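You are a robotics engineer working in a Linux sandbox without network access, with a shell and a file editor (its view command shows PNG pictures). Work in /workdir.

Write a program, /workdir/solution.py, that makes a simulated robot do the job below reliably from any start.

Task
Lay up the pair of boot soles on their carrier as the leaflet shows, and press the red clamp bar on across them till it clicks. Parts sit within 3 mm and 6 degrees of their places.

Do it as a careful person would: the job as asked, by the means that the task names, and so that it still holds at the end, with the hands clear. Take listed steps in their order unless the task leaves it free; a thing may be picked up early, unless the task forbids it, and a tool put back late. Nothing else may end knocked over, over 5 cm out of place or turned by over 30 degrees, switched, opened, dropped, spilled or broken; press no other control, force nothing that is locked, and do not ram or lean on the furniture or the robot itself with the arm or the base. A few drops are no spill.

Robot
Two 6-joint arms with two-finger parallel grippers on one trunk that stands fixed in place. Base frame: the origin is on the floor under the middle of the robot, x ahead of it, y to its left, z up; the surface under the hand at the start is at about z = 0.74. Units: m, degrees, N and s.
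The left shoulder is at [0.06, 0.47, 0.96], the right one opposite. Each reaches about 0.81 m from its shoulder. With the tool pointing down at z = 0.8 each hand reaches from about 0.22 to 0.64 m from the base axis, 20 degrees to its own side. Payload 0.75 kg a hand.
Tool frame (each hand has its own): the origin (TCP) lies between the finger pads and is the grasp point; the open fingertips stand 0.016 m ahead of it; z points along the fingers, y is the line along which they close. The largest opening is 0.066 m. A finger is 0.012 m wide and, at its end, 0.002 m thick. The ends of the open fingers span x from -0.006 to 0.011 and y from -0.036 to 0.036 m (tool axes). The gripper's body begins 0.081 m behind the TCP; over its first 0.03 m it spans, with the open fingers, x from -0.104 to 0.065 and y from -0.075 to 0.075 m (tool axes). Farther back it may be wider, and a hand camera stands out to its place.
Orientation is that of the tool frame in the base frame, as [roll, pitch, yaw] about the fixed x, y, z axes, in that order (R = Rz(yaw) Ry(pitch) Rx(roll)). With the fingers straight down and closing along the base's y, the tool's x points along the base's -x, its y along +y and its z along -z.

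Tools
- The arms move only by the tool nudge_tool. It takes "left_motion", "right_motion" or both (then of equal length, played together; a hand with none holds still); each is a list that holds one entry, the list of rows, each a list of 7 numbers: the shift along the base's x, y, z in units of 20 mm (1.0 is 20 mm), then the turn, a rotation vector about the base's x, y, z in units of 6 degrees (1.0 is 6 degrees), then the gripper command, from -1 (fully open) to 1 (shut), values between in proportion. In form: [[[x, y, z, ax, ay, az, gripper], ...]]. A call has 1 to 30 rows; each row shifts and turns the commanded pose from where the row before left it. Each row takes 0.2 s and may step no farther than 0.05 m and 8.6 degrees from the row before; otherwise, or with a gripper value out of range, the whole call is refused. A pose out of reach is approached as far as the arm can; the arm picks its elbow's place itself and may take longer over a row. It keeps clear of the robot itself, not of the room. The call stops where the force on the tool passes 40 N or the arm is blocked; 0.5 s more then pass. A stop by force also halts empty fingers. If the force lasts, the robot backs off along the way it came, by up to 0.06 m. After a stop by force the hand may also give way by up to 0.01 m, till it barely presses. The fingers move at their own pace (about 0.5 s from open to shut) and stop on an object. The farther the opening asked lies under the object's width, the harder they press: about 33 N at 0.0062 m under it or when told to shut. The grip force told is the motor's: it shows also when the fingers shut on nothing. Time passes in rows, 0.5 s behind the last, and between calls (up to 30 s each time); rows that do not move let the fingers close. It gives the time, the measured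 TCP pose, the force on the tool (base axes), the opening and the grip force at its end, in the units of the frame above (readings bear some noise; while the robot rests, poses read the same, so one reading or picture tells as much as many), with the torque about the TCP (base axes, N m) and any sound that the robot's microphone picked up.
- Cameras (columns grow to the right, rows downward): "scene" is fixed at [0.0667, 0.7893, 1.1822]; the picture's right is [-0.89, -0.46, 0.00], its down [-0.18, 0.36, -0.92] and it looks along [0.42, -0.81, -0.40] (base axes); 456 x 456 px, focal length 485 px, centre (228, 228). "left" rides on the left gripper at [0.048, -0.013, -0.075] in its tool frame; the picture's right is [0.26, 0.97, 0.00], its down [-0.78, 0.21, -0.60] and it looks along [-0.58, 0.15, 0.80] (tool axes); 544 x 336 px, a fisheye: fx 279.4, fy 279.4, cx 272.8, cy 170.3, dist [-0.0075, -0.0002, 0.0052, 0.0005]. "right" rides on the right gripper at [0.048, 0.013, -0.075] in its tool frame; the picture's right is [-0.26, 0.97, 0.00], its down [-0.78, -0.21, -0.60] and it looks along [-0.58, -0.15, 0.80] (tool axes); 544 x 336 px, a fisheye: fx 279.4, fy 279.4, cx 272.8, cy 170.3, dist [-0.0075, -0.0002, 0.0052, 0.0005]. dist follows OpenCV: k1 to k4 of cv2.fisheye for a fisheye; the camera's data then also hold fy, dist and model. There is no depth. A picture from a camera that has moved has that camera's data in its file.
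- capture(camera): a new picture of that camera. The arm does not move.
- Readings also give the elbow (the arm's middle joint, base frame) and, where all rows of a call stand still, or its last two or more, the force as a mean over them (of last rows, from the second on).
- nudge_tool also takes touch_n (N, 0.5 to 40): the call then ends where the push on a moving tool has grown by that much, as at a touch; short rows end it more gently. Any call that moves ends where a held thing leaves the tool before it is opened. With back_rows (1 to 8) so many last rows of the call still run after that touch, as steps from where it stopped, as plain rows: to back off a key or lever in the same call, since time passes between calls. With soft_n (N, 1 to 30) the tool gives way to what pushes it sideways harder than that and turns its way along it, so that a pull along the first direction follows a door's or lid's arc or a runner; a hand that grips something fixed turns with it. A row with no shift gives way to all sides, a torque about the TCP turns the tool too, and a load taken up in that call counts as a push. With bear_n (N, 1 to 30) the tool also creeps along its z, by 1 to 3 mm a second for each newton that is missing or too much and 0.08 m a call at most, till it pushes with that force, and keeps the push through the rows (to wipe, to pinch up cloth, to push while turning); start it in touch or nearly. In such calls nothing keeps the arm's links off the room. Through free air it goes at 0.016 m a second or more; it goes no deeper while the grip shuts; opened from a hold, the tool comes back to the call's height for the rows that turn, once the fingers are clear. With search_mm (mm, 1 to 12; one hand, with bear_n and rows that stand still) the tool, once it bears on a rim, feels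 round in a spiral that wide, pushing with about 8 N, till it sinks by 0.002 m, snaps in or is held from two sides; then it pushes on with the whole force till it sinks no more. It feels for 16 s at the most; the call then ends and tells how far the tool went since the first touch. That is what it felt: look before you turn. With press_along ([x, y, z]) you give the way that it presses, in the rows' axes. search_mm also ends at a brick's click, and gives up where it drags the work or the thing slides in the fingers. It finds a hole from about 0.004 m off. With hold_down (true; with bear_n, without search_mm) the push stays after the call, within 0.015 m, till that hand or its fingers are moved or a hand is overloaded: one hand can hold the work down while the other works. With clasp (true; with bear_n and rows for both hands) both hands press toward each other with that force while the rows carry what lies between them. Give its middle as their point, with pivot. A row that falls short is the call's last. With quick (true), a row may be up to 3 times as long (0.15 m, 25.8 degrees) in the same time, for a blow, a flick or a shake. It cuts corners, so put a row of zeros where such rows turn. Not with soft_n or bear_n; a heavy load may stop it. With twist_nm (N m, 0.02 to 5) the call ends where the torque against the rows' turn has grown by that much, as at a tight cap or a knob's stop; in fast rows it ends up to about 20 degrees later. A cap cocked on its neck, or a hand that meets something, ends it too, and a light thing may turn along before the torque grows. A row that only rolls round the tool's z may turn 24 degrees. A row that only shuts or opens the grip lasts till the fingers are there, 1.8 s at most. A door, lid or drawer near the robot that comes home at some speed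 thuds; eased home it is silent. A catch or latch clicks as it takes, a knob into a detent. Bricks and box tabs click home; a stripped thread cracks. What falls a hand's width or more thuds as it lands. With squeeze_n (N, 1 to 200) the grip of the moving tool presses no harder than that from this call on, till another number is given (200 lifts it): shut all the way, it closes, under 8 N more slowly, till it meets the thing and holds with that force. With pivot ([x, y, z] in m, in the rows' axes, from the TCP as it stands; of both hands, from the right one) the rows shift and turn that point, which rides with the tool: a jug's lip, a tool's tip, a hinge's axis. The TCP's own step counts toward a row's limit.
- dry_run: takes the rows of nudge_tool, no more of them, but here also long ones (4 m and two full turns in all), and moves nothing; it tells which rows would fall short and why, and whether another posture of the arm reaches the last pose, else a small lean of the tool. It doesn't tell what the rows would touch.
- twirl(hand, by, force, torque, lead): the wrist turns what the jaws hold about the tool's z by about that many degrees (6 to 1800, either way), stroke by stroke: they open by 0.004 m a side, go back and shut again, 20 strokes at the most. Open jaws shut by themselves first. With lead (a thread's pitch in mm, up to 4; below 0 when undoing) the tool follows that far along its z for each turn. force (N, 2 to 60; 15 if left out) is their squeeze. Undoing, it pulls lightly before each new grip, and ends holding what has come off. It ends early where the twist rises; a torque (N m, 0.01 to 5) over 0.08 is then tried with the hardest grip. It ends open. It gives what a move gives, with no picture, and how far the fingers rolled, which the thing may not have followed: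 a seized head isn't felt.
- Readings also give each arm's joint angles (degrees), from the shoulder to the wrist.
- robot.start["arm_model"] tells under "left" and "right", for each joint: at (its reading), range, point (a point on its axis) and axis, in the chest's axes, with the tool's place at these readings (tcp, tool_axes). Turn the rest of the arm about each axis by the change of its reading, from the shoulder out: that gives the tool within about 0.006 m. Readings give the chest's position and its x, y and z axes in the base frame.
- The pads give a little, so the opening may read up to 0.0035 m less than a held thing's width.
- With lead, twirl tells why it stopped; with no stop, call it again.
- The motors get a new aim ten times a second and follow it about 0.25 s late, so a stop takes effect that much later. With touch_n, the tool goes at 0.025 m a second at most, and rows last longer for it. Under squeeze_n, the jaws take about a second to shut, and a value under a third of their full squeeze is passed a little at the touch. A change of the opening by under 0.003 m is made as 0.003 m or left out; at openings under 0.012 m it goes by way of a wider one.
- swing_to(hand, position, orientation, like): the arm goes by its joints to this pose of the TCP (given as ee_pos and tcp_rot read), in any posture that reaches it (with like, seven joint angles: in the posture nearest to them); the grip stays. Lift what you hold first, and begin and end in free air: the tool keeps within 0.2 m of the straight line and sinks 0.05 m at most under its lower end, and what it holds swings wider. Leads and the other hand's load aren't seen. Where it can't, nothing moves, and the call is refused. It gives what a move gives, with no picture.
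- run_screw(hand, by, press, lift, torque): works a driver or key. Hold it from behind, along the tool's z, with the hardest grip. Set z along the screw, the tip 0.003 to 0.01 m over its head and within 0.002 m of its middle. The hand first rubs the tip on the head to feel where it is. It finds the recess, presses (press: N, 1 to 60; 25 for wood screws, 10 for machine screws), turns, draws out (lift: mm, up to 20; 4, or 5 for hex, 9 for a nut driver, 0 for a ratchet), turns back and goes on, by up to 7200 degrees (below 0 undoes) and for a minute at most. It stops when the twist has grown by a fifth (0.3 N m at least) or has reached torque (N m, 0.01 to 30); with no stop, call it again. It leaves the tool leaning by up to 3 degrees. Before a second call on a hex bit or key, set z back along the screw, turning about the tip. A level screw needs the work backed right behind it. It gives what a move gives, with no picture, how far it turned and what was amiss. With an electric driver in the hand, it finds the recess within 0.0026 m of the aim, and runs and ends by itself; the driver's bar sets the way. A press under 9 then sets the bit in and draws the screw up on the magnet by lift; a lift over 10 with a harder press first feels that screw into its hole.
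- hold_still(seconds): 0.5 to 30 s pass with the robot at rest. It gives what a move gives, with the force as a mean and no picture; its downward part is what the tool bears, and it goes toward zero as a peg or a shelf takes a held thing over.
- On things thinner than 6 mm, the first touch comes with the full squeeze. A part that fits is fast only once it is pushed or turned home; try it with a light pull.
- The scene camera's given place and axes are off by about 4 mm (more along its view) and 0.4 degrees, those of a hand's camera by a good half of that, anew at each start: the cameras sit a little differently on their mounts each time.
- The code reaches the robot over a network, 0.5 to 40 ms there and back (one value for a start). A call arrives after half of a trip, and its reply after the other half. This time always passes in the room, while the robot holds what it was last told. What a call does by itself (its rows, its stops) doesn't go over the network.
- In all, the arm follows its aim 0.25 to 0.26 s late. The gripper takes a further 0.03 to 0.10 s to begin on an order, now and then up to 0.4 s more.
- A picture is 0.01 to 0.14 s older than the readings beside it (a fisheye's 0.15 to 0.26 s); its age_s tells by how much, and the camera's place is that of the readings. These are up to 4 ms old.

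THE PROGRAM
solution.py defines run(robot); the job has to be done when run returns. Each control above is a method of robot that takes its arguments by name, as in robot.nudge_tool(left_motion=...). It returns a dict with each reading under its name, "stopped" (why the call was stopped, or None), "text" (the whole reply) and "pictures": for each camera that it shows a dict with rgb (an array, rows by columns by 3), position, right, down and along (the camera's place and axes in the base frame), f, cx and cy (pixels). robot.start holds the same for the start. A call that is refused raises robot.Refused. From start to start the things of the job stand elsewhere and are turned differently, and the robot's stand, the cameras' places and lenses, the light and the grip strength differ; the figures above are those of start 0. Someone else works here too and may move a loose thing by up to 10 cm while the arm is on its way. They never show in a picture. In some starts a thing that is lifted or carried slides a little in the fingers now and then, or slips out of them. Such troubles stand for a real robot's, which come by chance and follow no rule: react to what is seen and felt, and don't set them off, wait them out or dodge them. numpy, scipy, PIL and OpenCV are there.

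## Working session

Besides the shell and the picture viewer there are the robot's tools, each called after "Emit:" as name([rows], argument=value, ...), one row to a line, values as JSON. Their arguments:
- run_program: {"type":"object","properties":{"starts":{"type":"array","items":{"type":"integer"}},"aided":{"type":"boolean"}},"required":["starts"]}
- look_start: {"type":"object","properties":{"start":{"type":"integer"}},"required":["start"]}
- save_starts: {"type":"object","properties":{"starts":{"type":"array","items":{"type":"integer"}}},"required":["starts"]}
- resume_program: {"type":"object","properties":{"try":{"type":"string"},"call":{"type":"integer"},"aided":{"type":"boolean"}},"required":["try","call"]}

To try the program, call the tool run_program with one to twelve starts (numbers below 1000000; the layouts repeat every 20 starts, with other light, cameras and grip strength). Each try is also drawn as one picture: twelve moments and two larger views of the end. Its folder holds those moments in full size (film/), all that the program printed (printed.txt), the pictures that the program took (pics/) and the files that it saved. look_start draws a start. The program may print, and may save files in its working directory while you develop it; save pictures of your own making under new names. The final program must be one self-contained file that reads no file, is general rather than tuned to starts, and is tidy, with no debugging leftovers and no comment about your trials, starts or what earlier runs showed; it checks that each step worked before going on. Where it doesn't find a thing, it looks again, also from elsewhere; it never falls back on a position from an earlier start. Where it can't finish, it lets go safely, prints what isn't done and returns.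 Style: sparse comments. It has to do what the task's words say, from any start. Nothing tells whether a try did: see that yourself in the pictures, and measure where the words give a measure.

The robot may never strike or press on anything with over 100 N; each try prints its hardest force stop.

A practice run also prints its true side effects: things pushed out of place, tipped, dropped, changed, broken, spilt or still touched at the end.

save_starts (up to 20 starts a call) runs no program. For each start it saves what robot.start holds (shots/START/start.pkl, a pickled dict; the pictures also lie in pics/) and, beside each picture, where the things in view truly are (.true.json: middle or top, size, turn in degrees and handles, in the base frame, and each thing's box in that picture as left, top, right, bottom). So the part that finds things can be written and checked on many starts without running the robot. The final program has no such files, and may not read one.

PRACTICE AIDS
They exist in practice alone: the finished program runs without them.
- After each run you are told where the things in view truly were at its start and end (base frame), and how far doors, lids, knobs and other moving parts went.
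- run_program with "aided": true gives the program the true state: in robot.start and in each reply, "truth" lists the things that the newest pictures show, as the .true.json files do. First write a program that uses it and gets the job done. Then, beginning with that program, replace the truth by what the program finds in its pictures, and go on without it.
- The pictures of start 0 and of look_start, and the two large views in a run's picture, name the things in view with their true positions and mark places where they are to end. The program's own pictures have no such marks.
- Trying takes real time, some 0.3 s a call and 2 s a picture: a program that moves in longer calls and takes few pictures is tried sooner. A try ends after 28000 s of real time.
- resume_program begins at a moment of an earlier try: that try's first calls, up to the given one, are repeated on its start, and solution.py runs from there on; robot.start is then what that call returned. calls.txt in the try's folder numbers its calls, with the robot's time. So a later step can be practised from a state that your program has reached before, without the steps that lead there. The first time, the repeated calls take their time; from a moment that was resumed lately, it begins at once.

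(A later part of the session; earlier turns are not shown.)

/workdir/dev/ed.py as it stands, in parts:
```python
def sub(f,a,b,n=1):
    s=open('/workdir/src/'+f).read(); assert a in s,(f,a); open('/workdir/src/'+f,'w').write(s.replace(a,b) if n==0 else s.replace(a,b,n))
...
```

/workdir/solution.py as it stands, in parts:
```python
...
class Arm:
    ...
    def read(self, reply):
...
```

```bash
cd /workdir && sed -n 1015,1400p solution.py
```

```text
# ---------------------------------------------------------------- looking and moving


def gaze(hand, target, distance, spin):
    """Joint angles that point the hand's camera at a target from above."""
    away, eye = target - shoulder(hand), mount(hand)[:3, 3]
    for lean in range(0, 50, 10):
        R = (turn(2, np.degrees(np.arctan2(away[1], away[0]))) @ turn(1, -lean) @ turn(2, spin * SIDE[hand]) @ DOWN)[:3, :3]
        q, short = ik(hand, pose(R, target - R @ (eye + distance * unit(FINGERTIP - eye))), 25)
        if short < 15:
            break
    return q


def around(point, length, width):
    return point[0] - length, point[0] + length, point[1] - width, point[1] + width


def eased(height):
    return height * (1 - np.cos(np.linspace(0, np.pi, int(height / 11) + 3)[1:-1])) / 2 if height > 1 else np.zeros(0)


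def parked(hand):
    return ik(hand, shift(360, 420 * SIDE[hand], 1000) @ DOWN)[0]


# span and spread of the search for a part in the fingers: as it was taken, and after it has slid
HOLD_SPREADS = {
    'round': (([4, 0, 2, 0, 0, 8], [2.5, 0.7, 1, 1.2, 0.8, 4]), ([12, 0, 12, 0, 0, 4], [8, 1, 8, 1.5, 1.2, 3])),
    'long': (([4, 0, 2, 0, 0, 8], [2.5, 0.7, 1, 1.2, 1.5, 4]), ([12, 0, 12, 0, 12, 4], [8, 1, 8, 1.5, 7.5, 3])),
    'heel counter': (([0, 0, 2, 0, 0, 10], [1.2, 0.7, 1, 1.2, 1.5, 6]), ([0, 0, 12, 0, 12, 12], [2, 0.8, 8, 1.2, 8, 10])),
    'toe guard': (([0, 0, 4, 0, 4, 10], [1.5, 0.8, 2, 1.2, 2.5, 6]), ([0, 0, 12, 0, 12, 12], [2, 0.8, 8, 1.2, 8, 10])),
}


class Hold:
    """A part in a hand. The grasp is the tool's pose in the part's frame."""

    def __init__(self, part, arm, grasp):
        self.part, self.hand, self.origin = part, arm.hand, part.pose
        self.grasp = self.anchor = grasp
        self.share, self.aim = 0, np.zeros(4)
        across, pinch = unit(grasp[:3, 1] * [1, 1, 0]), apply(grasp, [1.5, 0, 13])
        self.shape = part.shape.squashed(across, arm.opening + 1.2) if part.kind == 'forefoot pad' else part.shape
        self.hub = inv(grasp) @ level(*part.shape.hub(pinch), heading(grasp @ turn(2, 90)) - 90)


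class Bench:
    """Both arms, and what is known of the carrier and the parts."""

    def __init__(self, robot):
        self.robot = robot
        self.arms = {hand: Arm(robot, hand) for hand in SIDE}
        self.cal = Calibration()
        self.white = {hand: np.ones(3) for hand in SIDE}
        self.parts = [Part(kind, side) for kind in PLACES for side in (1, -1)] + [Part('clamp bar', 0)]
        self.hold = self.busy = None
        self.blocks = []

    def known(self, but=None):
        for part in self.parts:
            if part.seated:
                part.pose = self.cal.carrier() @ part.place
        return [part for part in self.parts if part.pose is not None and part is not but]

    def relief(self, but=None, daring=0):
        ground = BOARD if but is None or self.hold else min(apply(but.pose, but.shape.points)[:, 2].min(), BOARD)
        parts = [patch for part in self.known(but) for patch in patches(part.shape.cells, part.pose)]
        return Relief(fixtures(self.cal.carrier(), shift(z=-daring) @ self.cal.desk()) + self.blocks + parts, ground)

    def holds(self, hand):
        return self.hold if self.hold and self.hold.hand == hand else None

    def tool(self, hand):
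        return self.cal.tool(hand, self.arms[hand].q)

    def run_through(self, hand, poses, free=True, onward=False):
        path = np.unwrap(np.vstack([self.arms[hand].q, ik(hand, np.array(poses), 6)[0]]), period=360, axis=0)[1:]
        path[:, 5] = path[:, 5].clip(-172, 172)
        self.arms[hand].follow([self.cal.reading(hand, q) for q in path], free, onward)

    def line(self, hand, *corners, free=False):
        """Straight from pose to pose, in short rows."""
        poses = [self.tool(hand) @ shift(*FINGERTIP)]
        for corner in corners:
            start = poses[-1]
            d = gap_between(corner @ shift(*FINGERTIP), start)
            for s in np.linspace(0, 1, int(norm(d[:3]) / 9 + norm(d[3:]) / 3) + 3)[1:]:
                s = s * (2 - s)
                poses.append(pose(twist(d * s)[:3, :3] @ start[:3, :3], start[:3, 3] + d[:3] * s))
        self.run_through(hand, np.array(poses[1:]) @ shift(*-FINGERTIP), free)

    def steadied(self, T, s):
        """A path of the tool, changed so that the held part stays upright and, as far as the arm reaches, well over the table."""
        hold = self.hold
        up = T[:, :3, :3] @ hold.grasp[2, :3]
        T = T @ shift(z=-HAND)
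        upright = unit(up[0] + np.outer(s, up[-1] - up[0]))
        T[:, :3, :3] = Rotation.from_rotvec(np.cross(up, upright)).as_matrix() @ T[:, :3, :3]
        T = T @ shift(z=HAND)
        x = apply(T, apply(inv(hold.grasp), [hold.shape.centre]))[:, 0, 0]
        ends = np.minimum(x[0] + 250 * s, x[-1] + 250 * (1 - s))
        wanted = np.linspace(0, 1, 12)[:, None] * (np.minimum(ends, self.cal.desk()[0, 3] - 80) - x).clip(0)
        q = ik(hold.hand, shift(wanted) @ T)[0]
        able = (q[..., 1] < 66) & (q[..., 2] > KINK + 15) & (q[..., 4] > 15) & (q[..., 4] < 118)
        limit = np.where(able.all(0), np.inf, (wanted * able.cumprod(0)).max(0))
        return shift(np.minimum(wanted[-1], (limit + 300 * abs(s - s[:, None])).min(1))) @ T

    def travel(self, hand, goal, room=14):
        """Straight up, across no higher than need be, and straight down to the goal's joint angles."""
        arm, hold = self.arms[hand], self.holds(hand)
        start = ik(hand, self.tool(hand))[0]
        start += 360 * np.round((arm.q - start) / 360)
        distance = norm((fk(hand, goal) - fk(hand, start))[:3, 3])
        count = int(max(norm((goal - start)[3:]) / 7.5, abs(goal - start)[:3].max() / 4, distance / 22)) + 6
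        s = np.cumsum(np.minimum(np.minimum(np.arange(count), np.arange(count, 0, -1)), 4))
        s = s / s[-1]
        T, points = fk(hand, start + np.outer(s, goal - start)), hand_points(max(arm.opening, 33 * (1 - arm.grip)))
        if hold:
            T, points = self.steadied(T, s), np.vstack([points, apply(inv(hold.grasp), hold.shape.points)])
        rise = np.maximum(room - self.relief(hold and hold.part).clearance(apply(T, points), 10), 0)
        rise = (rise - 4 * np.maximum(abs(np.arange(count) - np.arange(count)[:, None]) - 1, 0)).max(1).clip(0)
        down = np.r_[eased(rise[-1])[::-1], 0] if rise[-1] > 0 else np.zeros(0)
        self.run_through(hand, [*shift(z=eased(rise[0])) @ T[0], *shift(z=rise) @ T, *shift(z=down) @ T[-1]])

    def picture(self, hand):
        view = View(self.robot.capture(camera=hand)['pictures'][hand], self.arms[hand], self.white[hand])
        view.T = self.cal.camera(view)
        view.hide_fingers(self.cal.tool(hand, view.q))
        return view

    def look(self, hand):
        """A picture, which also updates the pose of the held part and of the carrier."""
        view = self.picture(hand)
        if self.holds(hand):
            self.check_hold(view)
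        self.locate(view)
        if self.holds(hand):
            self.hold.part.pose = self.cal.tool(hand, view.q) @ inv(self.hold.grasp)
        return view

    def locate(self, view, least=0.6):
        free, carrier = view.without(self.known()), self.cal.carrier()
        view.carrier, view.located, view.lost = carrier, False, False
        if len(outline(view, CARRIER, carrier, free)[0]) > 70:
            fit = lock([view], CARRIER, 'light', carrier, [8, 8, 0, 0, 0, 2], [10, 10, 4, 2, 2, 3], free=[free], tries=8)
            view.located, view.lost = fit.share > max(least, 0.75 * (fit.count < 120)), fit.share < 0.6
            if view.located:
                self.cal.update(view, fit)

    def check_hold(self, view):
        """Measure how the part lies in the fingers. Its outline tells little of its depth, so that is kept unless it slid."""
        hold, tool = self.hold, self.cal.tool(view.hand, view.q)
        part, hub, anchor = hold.part, tool @ hold.hub, tool @ inv(hold.anchor)
        followed = isinstance(part.shape, Wall) and hold.share > 0
        shape, plump = hold.shape.sunk(6) if followed else hold.shape, part.kind in ('heel cushion', 'forefoot pad')
        near, wide = HOLD_SPREADS.get(part.kind, HOLD_SPREADS['round' if plump else 'long'])
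        if hold.share:
            spread = np.array([0.6, 0.3, 0.3, 0.4, 0.4 if plump else 2.5, 0.6]) / (20 if part.kind == 'toe guard' else 1)
            fit = Fit([view], shape, part.colour, tool @ inv(hold.grasp), spread, anchor, hub)
        else:
            fit = lock([view], shape, part.colour, anchor, *near, hub, tries=6)
        if fit.share < (0.55 if followed else 0.85):
            starts = [(anchor, wide)] + [(shift(*-drop * anchor[:3, 2]) @ anchor, near) for drop in (3.5, 7)]
            fits = [lock([view], shape, part.colour, T, *room, hub, tries=4) for T, room in starts]
            slid = max(fits, key=lambda fit: fit.share)
            if slid.share > max(fit.share + (0.15 if followed else 0.07), 0.62):
                fit, hold.share = slid, 0
        if fit.share < (0.3 if hold.share else 0.5):
            raise Trouble(f'the {part.name} is not seen in the hand')
        part.pose, hold.grasp = fit.T, inv(fit.T) @ tool
        if not hold.share:
            hold.anchor, hold.share = hold.grasp, fit.share

    def view_of(self, hand, x, y, distance, spin):
        """Look at a spot given from where the carrier stood at first."""
        self.travel(hand, gaze(hand, apply(self.cal.desk(), [x, y, 770]), distance, spin), 40)
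        view = self.look(hand)
        if view.lost:
            self.regain_carrier(hand)
        return view

    def another_view(self, hand, target, distance, views):
        """Look at a point from a direction unlike those of earlier views."""
        q = np.array([gaze(hand, target, distance, spin) for spin in range(-180, 180, 20)])
        tools = fk(hand, q)
        sight = unit((tools @ mount(hand))[:, :3, 3] - target)
        cost = np.minimum(strain(hand, tools), 5) + abs(q - self.arms[hand].q).max(1) / 150 + ramp(sight[:, 2], 0.8, 0.5)
        for view in views:
            cost += 3 * ramp(sight @ unit(view.T[:3, 3] - target), 0.8, 1)
        self.travel(hand, q[cost.argmin()], 25 if len(self.known()) == len(self.parts) else 60)
        return self.look(hand)

    def use(self, hand):
        if self.busy not in (None, hand):
            self.arms[self.busy].set_grip(66)
            self.travel(self.busy, parked(self.busy), 25)
        self.busy = hand

    # ------------------------------------------------------------ finding things

    def find_carrier(self, hand):
        for x, y, spin in ((500, 30, 140), (450, 100, 0), (560, -20, -120), (480, 60, 70)):
            q = gaze(hand, np.array([x, y * SIDE[hand], 770]), 330, spin)
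            self.travel(hand, q, 40)
            view = self.picture(hand)
            if not self.cal.mounted[hand]:
                view.T = mount(hand)
                span, spread = [4, 4, 4, 0, 0, 0], [3, 3, 3, 0.01, 0.01, 0.01]
                fit = lock([view], Fingers(view.opening), 'light', np.eye(4), span, spread, free=[view.frame])
                if fit.share < 0.5:
                    continue
                self.cal.mounts[hand], self.cal.mounted[hand] = inv(fit.T) @ mount(hand), True
                view.T = self.cal.camera(view)
                view.hide_fingers(self.cal.tool(hand, view.q))
            for _, T in search([view], [view.free], CARRIER, 'light', 0, (300, 750, -250, 250), np.arange(-21, 22, 3)):
                fit = lock([view], CARRIER, 'light', T, [4, 4, 0, 6, 6, 0], [20, 20, 20, 5, 5, 5], tries=6)
                if fit.share > 0.6:
                    if not any(self.cal.x):
                        self.cal.begin(fit.T)
                    self.cal.update(view, fit)
                    self.white[hand] = cast(sample(view.rgb, view.project(CARRIER.inside, view.carrier)))
                    return
        raise Trouble('the carrier is not to be seen')

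    def regain_carrier(self, hand):
        """Look for the carrier where it was, and else all about."""
        start, views = self.cal.carrier(), []
        area, yaws = around(start[:2, 3], 280, 260), heading(start) + np.arange(-15, 16, 3)
        self.cal.loosen(15)
        for _ in range(3):
            view = self.another_view(hand, apply(start, CARRIER.centre), 300, views)
            views.append(view)
            if view.located:
                return
            self.cal.doubt(hand)
            for _, T in search([view], [view.free], CARRIER, 'light', 0, area, yaws, 6):
                self.cal.loosen(5, T)
                self.locate(view, 0.72)
                if view.located:
                    return
            self.cal.loosen(0, start)
        raise Trouble('the carrier is not to be seen')

    def refine(self, part, views, T, span, rise=4):
        """Fit a part near a pose. One view tells little of a flat part's tilt, so that is kept unless another fits better."""
        sunk = part.depth == 6 and self.from_place(part, T) < 6
        shape = part.shape.sunk(FLOOR - T[2, 3]) if sunk else part.shape
        free = [view.without(self.known(part)) for view in views]
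        wall = isinstance(shape, Wall)

        def fitted(T, span, rocking):
            spread = [10, 10, rise, *[10 if rocking else 0.7] * 2, 10]
            fit = lock(views, shape, part.colour, T, [span, span, 0, rocking, rocking, 4], spread, free=free)
            like = np.concatenate([covered(view, shape, part.colour, fit.T, mask) for view, mask in zip(views, free)])
            fit.worth = fit.share * min(like.sum() / (len(like) + 1) * 2, 1) * min(fit.count / 30, 1)
            return fit

        fit = fitted(T, span, 0)
        if fit.worth < 0.85 and wall or fit.worth < 0.72 and len(views) > 1:
            other, margin = fitted(T, span, min(2 * span, 8)), 0.06 if wall else 0.12
            if tilt(other.T) < 3.5:
                other, margin = fitted(levelled(other.T, shape.centre), 2, 0), 0
            fit = other if other.worth > fit.worth + margin else fit
        return fit

    def gone(self, part, view):
        """Whether a picture shows that a loose part is no longer where it lay."""
        like = covered(view, part.shape, part.colour, part.pose, view.without(self.known(part)))
        return not part.seated and len(like) > 1000 and like.mean() < 0.3

    def mostly_shown(self, part, views):
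        areas = [[len(covered(view, part.shape, part.colour, part.pose, mask))
                  for mask in (view.without(self.known(part)), view.free)] for view in views]
        shown, whole = np.sum(areas, 0)
        return shown > 0.5 * whole

    def from_place(self, part, T):
        return norm(apply(T, part.shape.centre) - apply(self.cal.carrier() @ part.place, part.shape.centre))

    def judge(self, part, views):
        """Measure whether a part sits in its place."""
        carrier = self.cal.carrier()
        for view in views:
            view.T, view.carrier = carrier @ inv(view.carrier) @ view.T, carrier
        places, middle = part.places(carrier), shift(*part.shape.centre)
        place = places[abs(wrap(heading(places) - heading(part.pose))).argmin()]
        fit = self.refine(part, views, place, 2)
        miss = gap_between(fit.T @ middle, place @ middle)
        # what has gone into its pocket stays there unless it is knocked well out of it
        slack = 2.7 * (part.seated and part.depth == 6)
        errors = np.array([norm(miss[:2]), miss[2], tilt(fit.T), abs(miss[5]) * (len(part.turns) < 3)])
        limits = np.array([2.3, {'clamp bar': 6, 'insole': 5, 'toe guard': 2.6}.get(part.kind, 1.9), 3.5, 4.5])
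        part.seated = bool(fit.worth > 0.5 and (errors < limits + slack).all())
        return fit

    def spot(self, part, views, area, heights):
        """The best fit of a part anywhere in an area of the table."""
        free = [view.without(self.known(part)) for view in views]
        yaws = [0] if len(part.turns) > 2 else np.arange(0, 360 / len(part.turns), 10)
        found = [hit for z in heights for hit in search(views, free, part.shape, part.colour, z, area, yaws)]
        found.sort(key=lambda hit: -hit[0])
        fits = [self.refine(part, views, T, 4) for score, T in found[:3] if score > max(0.2, 0.75 * found[0][0])]
        return max(fits, key=lambda fit: fit.worth, default=None)

    def survey(self, hand):
        """Learn the arm's errors from views of the carrier; give views of the board on its side."""
        side = SIDE[hand]
        self.use(hand)
        self.find_carrier(hand)
        for x, y, distance, spin in ((-40, 60, 230, 0), (30, 50, 220, -80), (40, 60, 200, 110)):
            self.view_of(hand, x, y * side, distance, spin)
        return [self.view_of(hand, x, y * side, 325, spin) for x, y, spin in ((-70, 260, -100), (0, 330, 0), (60, 280, 100))]

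    def take_stock(self, views):
        side, (x, y) = SIDE[views[0].hand], self.cal.desk()[:2, 3]
        area = (x - 205, x + 205, *sorted([y + 140 * side, y + 510 * side]))
        for view in views:
            view.T = self.cal.camera(view)
        for part in self.parts:
            if part.pose is None and (part.side == side or part.kind in ('insole', 'clamp bar')):
                fit = self.spot(part, views, area, [SPACERS if part.kind == 'insole' else BOARD])
                if fit and fit.worth > 0.65:
                    part.pose = fit.T

    def find(self, part):
        """Look for a part about where it was last seen, then all over the table."""
        middle = apply(self.cal.desk(), [0, 0, BOARD])
        spots = [middle + [0, y * (part.side or -1) * (-1 if part.kind == 'insole' else 1), 0] for y in (290, 0, -290)]
        if part.pose is not None:
            spots.insert(0, np.r_[apply(part.pose, part.shape.centre)[:2], BOARD])
        part.pose, part.seated = None, False
        for spot in spots:
            hand, views = 'left' if spot[1] > 0 else 'right', []
            self.use(hand)
            self.arms[hand].set_grip(66)
            for _ in range(3):
                views.append(self.another_view(hand, spot, 310, views))
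            fit = self.spot(part, views, around(spot, 230, 220), (TABLE, BOARD, SPACERS, FLOOR, FLOOR + 10))
            if fit and fit.worth > 0.2:
                spot, views = apply(fit.T, part.shape.centre), []
                for _ in range(2):
                    views.append(self.another_view(hand, spot, 220, views))
                fit, middle = self.refine(part, views, fit.T, 6), shift(*part.shape.centre)
                if part.stout:
                    other = self.refine(part, views, fit.T @ middle @ turn(0, 90) @ inv(middle), 4)
                    fit = other if other.worth > fit.worth + 0.2 else fit
                if fit.worth < 0.7:
                    views.append(self.another_view(hand, spot, 220, views))
                    T = tumble(views, [view.without(self.known(part)) for view in views], part.shape, part.colour, fit.T)
                    fit = max((self.refine(part, views, T, 2) for T in (fit.T, T)), key=lambda fit: fit.worth)
                if fit.worth > 0.5:
                    part.pose = fit.T
                    if self.from_place(part, fit.T) < 6:
                        self.judge(part, views)
                    return
        raise Trouble(f'the {part.name} is not to be seen')


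# ---------------------------------------------------------------- the job


class Job(Bench):
    shaken = clicked = False
    reviewed = None
    drawn = np.zeros(2)

    def plan(self, part, *options):
        """The room left for the things around the boards is cut down only where there is no other way."""
        for daring in (0, 25, 50):
            choice = plan(part, self.cal.carrier(), self.cal.desk(), self.relief(part, daring), *options)
            if np.isfinite(choice[0]):
                break
        return choice

    def approach(self, part):
        """Choose hand and grasp, and measure the part anew from just over it. Gives None if it sits in its place."""
        sought = []
        for _ in range(5):
            if part.pose is None:
                self.find(part)
            if part.seated:
                return None
            if part.stout and 60 < tilt(part.pose) < 120:
                self.topple(part)
```

```bash
cd /workdir && sed -n 1400,1768p solution.py
```

```text
                self.topple(part)
                continue
            cost, hand, grasp, _, _ = self.plan(part)
            if cost > 12 and part.kind != 'insole' and self.make_room(part, cost):
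                continue
            if np.isinf(cost):
                self.find(part)
                break
            self.use(hand)
            before = part.pose
            self.arms[hand].set_grip(66)
            over = shift(z=45) @ grasp if grasp[2, 0] > 0 else grasp @ shift(z=45 / grasp[2, 2])
            self.travel(hand, ik(hand, before @ over)[0])
            view = self.look(hand)
            moved = [other for other in self.known(part) if other not in sought and self.gone(other, view)]
            sought += moved
            for other in moved:
                self.find(other)
            if moved:
                continue
            fit = self.refine(part, [view], before, 8)
            # a part that lies tilted can seem nearer than it is
            if (apply(fit.T, part.shape.centre) - apply(before, part.shape.centre))[2] > 4.5:
                fit = self.refine(part, [view], before, 8, 0.05)
            if fit.worth < 0.5:
                part.shun(grasp)
                self.find(part)
                continue
            part.pose = fit.T @ turn(2, (heading(before) - heading(fit.T)) * (len(part.turns) > 2))
            if tilt(part.pose) < 3.5:
                part.pose = levelled(part.pose, part.shape.centre)
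            if norm(gap_between(part.pose @ grasp, before @ grasp)[:3]) < 12:
                return hand, grasp
        raise Trouble(f'there is no way to take the {part.name}')

    def make_room(self, part, cost):
        """Shift an insole on its spacers where that frees a part beside it; tells whether it did."""
        for insole in self.known(part):
            here, costs = insole.pose, []
            x, y, _ = apply(inv(here) @ part.pose, part.shape.centre)
            if insole.kind != 'insole' or insole.seated or abs(x) > 190 or abs(y) > 90:
                continue
            ways = shift([0, 20, -20, 0], np.array([10, 10, 10, 22]) * -np.sign(y))
            for way, risk in zip(ways, (0, 0, 0, 6)):
                insole.pose = here @ way
                costs.append(self.plan(part)[0] + risk)
            insole.pose = here
            choice = min(costs) < cost - 6 and self.approach(insole)
            if choice:
                self.pick(insole, *choice)
                self.lower(inv(self.cal.carrier()) @ self.hold.origin @ ways[np.argmin(costs)], False)
                self.let_go(self.hold.hand, insole.opening)
                return True
        return False

    def pick(self, part, hand, grasp):
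        grasp = shift(z=-min(part.fumbles, 2)) @ grasp
        arm, goal, tip = self.arms[hand], part.pose @ grasp, shift(*FINGERTIP)
        arm.jaws(part.opening)
        above = part.shape.centre[2] * 2 + 12 - apply(grasp, FINGERTIP)[2]
        self.line(hand, part.pose @ shift(z=above) @ grasp, goal, free=True)
        lift = 0
        for _ in range(3 * (part.width > 5)):
            high = (self.tool(hand) @ tip - goal @ tip)[2, 3]
            if -2.2 < high < 1.1:
                break
            lift -= 0.5 * np.clip(high, -3, 3)
            self.line(hand, shift(z=9) @ goal, shift(z=lift) @ goal)
        off = gap_between(inv(goal @ tip) @ self.tool(hand) @ tip, np.eye(4))
        part.fumbles += 1
        arm.jaws(0)
        if not max(0.7 * part.width - 4, 0.5) < arm.opening < part.width + 6:
            self.let_go(hand, part.opening)
            raise Trouble(f'the fingers missed the {part.name}')
        self.hold, part.fumbles = Hold(part, arm, grasp @ shift(off[0], 0, off[2])), 0
        self.line(hand, shift(z=25) @ self.tool(hand), free=True)
        self.look(hand)

    def descend(self, seat, brink, sink, tolerance):
        """Bring the held part straight down over a pose. Strokes that stop short of the brink show how far the arm strays."""
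        hold, hand, foot = self.hold, self.hold.hand, self.hold.shape.foot
        middle = shift(*hold.part.shape.centre[:2])
        lies = lambda: inv(seat) @ self.tool(hand) @ inv(hold.grasp)
        for stroke in range(6):
            if stroke:
                self.line(hand, shift(z=max(brink + 12 - lies()[2, 3], 5)) @ self.tool(hand))
            stop = seat @ middle @ level(*hold.aim + [0, 0, brink + 4, 0]) @ inv(middle) @ hold.grasp
            self.line(hand, shift(z=max(lies()[2, 3] - brink - 7, 3)) @ stop, stop)
            miss = np.r_[(inv(middle) @ lies() @ middle)[:3, 3] - [0, 0, brink + 4], heading(lies())]
            change = -miss.clip(-3, 3) * [0.7, 0.7, 0.4, 0.7]
            hold.aim += change
            if norm((apply(lies(), foot) - foot)[:, :2]).max() < tolerance + 0.1 * stroke:
                break
        self.run_through(hand, shift(z=(sink - brink - 4 + change[2]) * np.array([0.35, 0.65, 0.9, 1])) @ stop, False, True)

    def lower(self, goal, final):
        """Set the held part down at a pose in the carrier's frame, trying anew while it lands on the brink of its seat.

        Tells whether it may be let go there."""
        hold, hand, part = self.hold, self.hold.hand, self.hold.part
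        relief, target, ways = self.relief(part), self.cal.carrier() @ goal, circle(1, 24).T
        fingers_touch = -relief.clearance(apply(target @ hold.grasp, hand_points(part.opening)), 2)
        depth = part.depth * final
        sink = np.clip(fingers_touch, -0.5, 3) if not depth else {'clamp bar': 2, 'forefoot pad': 1.5}.get(part.kind, 0.5)
        hover = max(depth + 10, 6 - relief.clearance(apply(target, part.shape.points), 6))
        self.travel(hand, ik(hand, shift(z=hover) @ target @ hold.grasp)[0])
        hold.aim[:] = 0
        for attempt in range(7):
            if attempt:
                self.line(hand, shift(z=max(depth + 10 - foot[:, 2].min(), 8)) @ self.tool(hand))
            before = self.look(hand)
            if len(part.turns) > 2:
                goal = goal @ turn(2, heading(inv(before.carrier @ goal) @ part.pose))
            probe = shift(*circle(part.play, 5)[2 * attempt % 5] * (attempt > 1) * bool(depth))
            self.descend(before.carrier @ goal @ probe, depth, sink, 0.55 * part.play if final else 9)
            self.cal.loosen(0.5)
            view = self.look(hand)
            if final and before.lost and view.lost:
                raise Trouble('the carrier is not seen where it was')
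            foot = apply(inv(view.carrier @ goal) @ part.pose, hold.shape.foot)
            overhang = ((foot[:, :2] @ ways).max(0) - (part.shape.foot[:, :2] @ ways).max(0)).max()
            highest, mean = foot[:, 2].max(), foot[:, 2].mean()
            down = highest < depth - 1.2 and mean < depth + sink - 3.1 if depth else mean < sink + 5
            if not final or down and overhang < part.play + 1.5 * bool(depth) + 0.2 * attempt:
                return True
        return part.kind != 'clamp bar' and (part.width > 5 or highest < 7.5)

    def let_go(self, hand, opening):
        """Fingers that are wedged between a part and its pocket shut again and rise a little before they open."""
        arm = self.arms[hand]
        arm.rest()
        arm.jaws(opening)
        for _ in range(3):
            if arm.opening > opening - 5:
                break
            arm.jaws(0)
            self.line(hand, shift(z=3) @ self.tool(hand))
            arm.jaws(opening)
        self.hold = None
        self.line(hand, shift(z=45) @ self.tool(hand), free=True)
        self.arms[hand].jaws(66)
        self.cal.loosen(1)

    def put(self):
        """Take the held part to its place or to a station; tells whether it was left at its place."""
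        hand, part = self.hold.hand, self.hold.part
        for aside in (False, True):
            cost, _, _, goal, final = self.plan(part, (hand, self.hold.grasp), aside)
            if np.isfinite(cost) and self.lower(inv(self.cal.carrier()) @ goal, final):
                self.let_go(hand, part.opening)
                if aside and not final:
                    raise Trouble(f'the {part.name} does not go in')
                return final
        raise Trouble(f'there is no way to put the {part.name} down')

    def inspect(self, hand, part):
        views = [self.look(hand)]
        for _ in range(2):
            views.append(self.another_view(hand, apply(part.pose, part.shape.centre), 190, views))
            fit = self.judge(part, [view for view in views if view.located] or views)
            part.pose = fit.T
            if part.seated:
                return
        if fit.worth <= 0.5:
            self.find(part)

    def lay(self, part):
        """Take a part to its place, by way of stations if need be. Grasps that did not lead there are avoided next time."""
        for leg in range(5):
            choice = self.approach(part)
            if choice is None:
                return
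            hand, grasp = choice
            try:
                self.pick(part, hand, grasp)
                if self.put():
                    self.inspect(hand, part)
                    if not part.seated:
                        raise Trouble(f'the {part.name} does not sit in its place')
                elif leg:
                    part.shun(grasp)
            except Trouble:
                part.shun(grasp)
                raise
        if not part.seated:
            raise Trouble(f'the {part.name} cannot be brought to its place')

    def review(self):
        """Look over both soles for parts that have been knocked out of place since."""
        for hand in sorted(SIDE, key=lambda hand: hand != self.busy):
            self.use(hand)
            side, views = SIDE[hand], []
            for x in (-50, 50, 0):
                views.append(self.another_view(hand, apply(self.cal.carrier(), [x, 65 * side, FLOOR]), 240, views))
            for part in self.parts:
                if part.seated and part.side == side:
                    if self.mostly_shown(part, views):
                        self.judge(part, views)
                    if not part.seated:
                        self.inspect(hand, part)

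    def reach(self, spots, opening, yaws=range(0, 360, 15), way=(0, 0)):
        """Bring a hand over the handiest of some spots in the carrier's frame, from where it is to go on some way.

        Gives the hand and the tool's pose there."""
        k, yaw, lean = (a.ravel() for a in np.meshgrid(range(len(spots)), yaws, np.arange(-40, 41, 5)))
        tools = level(*np.array(spots)[k].T, yaw) @ leaning(lean)
        placed = self.cal.carrier() @ shift(z=2) @ tools
        costs = [(awkwardness(hand, placed, opening, self.relief()), strain(hand, shift(*way) @ placed)) for hand in SIDE]
        costs = np.max(costs, 1) + (lean / 20) ** 2
        side, k = np.unravel_index(costs.argmin(), costs.shape)
        hand = list(SIDE)[side]
        if np.isinf(costs.min()):
            raise Trouble('a spot is out of reach')
        self.use(hand)
        self.arms[hand].set_grip(opening)
        self.travel(hand, ik(hand, self.cal.carrier() @ shift(z=35) @ tools[k])[0])
        view = self.look(hand)
        if view.lost:
            raise Trouble('the carrier is not seen where it was')
        return hand, view.carrier @ tools[k]

    def topple(self, part):
        """Push over a part that stands on its edge, with the back of a finger that rises as it goes."""
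        T = inv(self.cal.carrier()) @ part.pose
        middle, across = apply(T, part.shape.centre), unit(T[:2, 2]) * (part.shape.centre[2] + 13)
        spots = lifted(middle[:2] + [across, -across], apply(T, part.shape.points)[:, 2].max() - 12)
        hand, tool = self.reach(spots, 0, np.degrees(np.arctan2(across[1], across[0])) + [90, -90])
        way = unit((apply(part.pose, part.shape.centre) - apply(tool, FINGERTIP)) * [1, 1, 0])
        sweep = [shift(*ahead * way + [0, 0, up]) @ tool for ahead, up in ((6, 0), (20, 7), (30, 9), (30, 45))]
        self.line(hand, tool, *sweep)
        self.find(part)

    def slide_carrier(self, way):
        """Move the carrier by its post. The loaded arm falls some millimetres short."""
        start, stroke = self.cal.carrier(), way + 6 * unit(way)
        hand, tool = self.reach([(0, 0, POST - 12)], 36, way=stroke)
        self.line(hand, tool, free=True)
        self.arms[hand].jaws(0)
        if self.arms[hand].opening > 12:
            self.line(hand, shift(*stroke) @ self.tool(hand))
            moved = (self.tool(hand) - tool)[:2, 3]
            self.cal.loosen(5, shift(*moved) @ start)
            self.drawn = self.drawn + moved
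        self.let_go(hand, 36)
        self.regain_carrier(hand)
        if (self.cal.carrier() - start)[:2, 3] @ unit(way) < norm(way) / 2:
            raise Trouble('the carrier has not come along')

    def place_carrier(self):
        """A carrier at the limit of reach is drawn nearer, and later pushed back as far as the bar can still be put on."""
        *layers, bar = self.parts
        away = (self.cal.carrier() - self.cal.desk())[:2, 3]
        if not all(part.seated for part in layers):
            way = min(self.cal.carrier()[0, 3] - 508, 55 + min(away[0], self.drawn[0]))
            if way > 16:
                self.slide_carrier(np.array([-way, 0]))
        elif not bar.seated:
            # what someone else has moved it by is left as it is
            own = away if norm(away - self.drawn) < 25 else self.drawn
            for way in (rest * unit(own) - own for rest in (22, 30, 38) if norm(own) > max(rest + 8, 38)):
                if plan(bar, shift(*way + 5 * unit(way)) @ self.cal.carrier(), self.cal.desk(), Relief([], TABLE))[0] < 6:
                    return self.slide_carrier(way)

    def press(self):
        """Push down beside the pin, harder and harder, till the click."""
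        top = -self.relief().clearance(apply(self.cal.carrier(), [[0, 10, 0]]))
        hand, tool = self.reach([(0, y, top) for y in (-11, 11)], 0)
        arm = self.arms[hand]
        self.line(hand, shift(z=1) @ tool)
        way = unit(np.r_[0.3 * unit(shoulder(hand)[:2] - tool[:2, 3]), -1])
        arm.heard, arm.astray = '', True
        for force, rows in [(15, 4), (25, 5), (30, 8)] + [(None, 2)] * 4:
            if force:
                arm.nudge([[0, 0, 0, 0, 0, 0, 1]] * rows, bear_n=force, press_along=way.tolist())
            else:
                arm.nudge([[*(0.1 * way).tolist(), 0, 0, 0, 1]] * rows)
            self.clicked = 'snap' in arm.heard or 'click' in arm.heard
            if self.clicked or arm.reply['stopped']:
                break
        arm.withdraw()
        arm.jaws(66)
        self.regain_carrier(hand)
        self.inspect(hand, self.parts[-1])
        if not self.clicked:
            raise Trouble('the clamp bar has not clicked')

    def free_hands(self):
        """Back off from any stop, and put what is held back where it was taken. Gives that part."""
        hold = self.hold
        if hold:
            hold.part.pose = self.tool(hold.hand) @ inv(hold.grasp)
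        for arm in self.arms.values():
            if arm.astray:
                arm.withdraw()
        if hold and self.arms[hold.hand].opening > 0.5:
            self.travel(hold.hand, ik(hold.hand, shift(z=20) @ hold.origin @ hold.grasp)[0])
            self.line(hold.hand, shift(z=1.5) @ hold.origin @ hold.grasp)
            hold.part.pose = hold.origin
            self.let_go(hold.hand, hold.part.opening)
        self.hold = None
        return hold and hold.part

    def recover(self):
        dropped, before = self.free_hands(), self.cal.carrier()
        self.arms[self.busy].set_grip(66)
        if dropped:
            self.reviewed = None
            self.find(dropped)
        if any(self.cal.x):
            self.regain_carrier(self.busy)
        moved = norm((self.cal.carrier() - before)[:2, 3])
        for part in self.known():
            if not part.seated and moved > 3 and self.from_place(part, part.pose) < min(moved, 20) + 6:
                self.inspect(self.busy, part)
        self.shaken = False

    def persist(self, tries, step, *arguments):
        for tries_left in reversed(range(tries)):
            try:
                if self.shaken:
                    self.recover()
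                return step(*arguments)
            except (Trouble, self.robot.Refused) as trouble:
                self.shaken = True
                if not tries_left:
                    raise

    def advance(self):
        """Do the first thing that is still to do. The soles are looked over before the insoles and the bar go on."""
        part = next((part for part in self.parts if not part.seated), None)
        if self.clicked:
            return
        if part is None:
            self.press()
        elif part.kind in ('insole', 'clamp bar') and self.reviewed != part.kind:
            self.review()
            self.reviewed = part.kind
        else:
            self.lay(part)

    def work(self):
        for hand in SIDE:
            self.arms[hand].sync(parked(hand))
        for views in [self.persist(3, self.survey, hand) for hand in SIDE]:
            self.take_stock(views)
        for part in self.parts:
            if part.pose is None:
                self.persist(3, self.find, part)
            self.blocks += spacers(part) * (part.kind == 'insole')
        for _ in range(40):
            with contextlib.suppress(Trouble):
                self.persist(2, self.place_carrier)
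            self.persist(8, self.advance)
        self.use(None)


def run(robot):
    job = Job(robot)
    try:
        job.work()
    except (Trouble, robot.Refused) as trouble:
        print(f'Stopped: {trouble}.')
        with contextlib.suppress(Trouble, robot.Refused):
            job.free_hands()
            job.use(None)
    undone = [f'lay the {part.name}' for part in job.parts if not part.seated]
    undone += ['press the clamp bar on'] * (not job.clicked)
    print('Not done: ' + ', '.join(undone) if undone else 'Both soles are laid up and the clamp bar has clicked.')
```

```bash
cd /workdir && python3 - <<'EOF'
exec(open('/workdir/dev/ed.py').read())
sub('g_job.py','"""A path of the tool, changed so that the held part stays upright and, as far as the arm reaches, well over the table."""','"""A path of the tool, changed to keep the held part upright and, as far as the arm reaches, well over the table."""')
EOF
./build.sh final && awk '{ if (length($0) > 128) print FILENAME": "FNR": "length($0) }' solution.py; python3 -c "import ast;ast.parse(open('solution.py').read())"; grep -c "open(" solution.py; cp solution.py /workdir/dev/final_v1.py
```

```text
0
```

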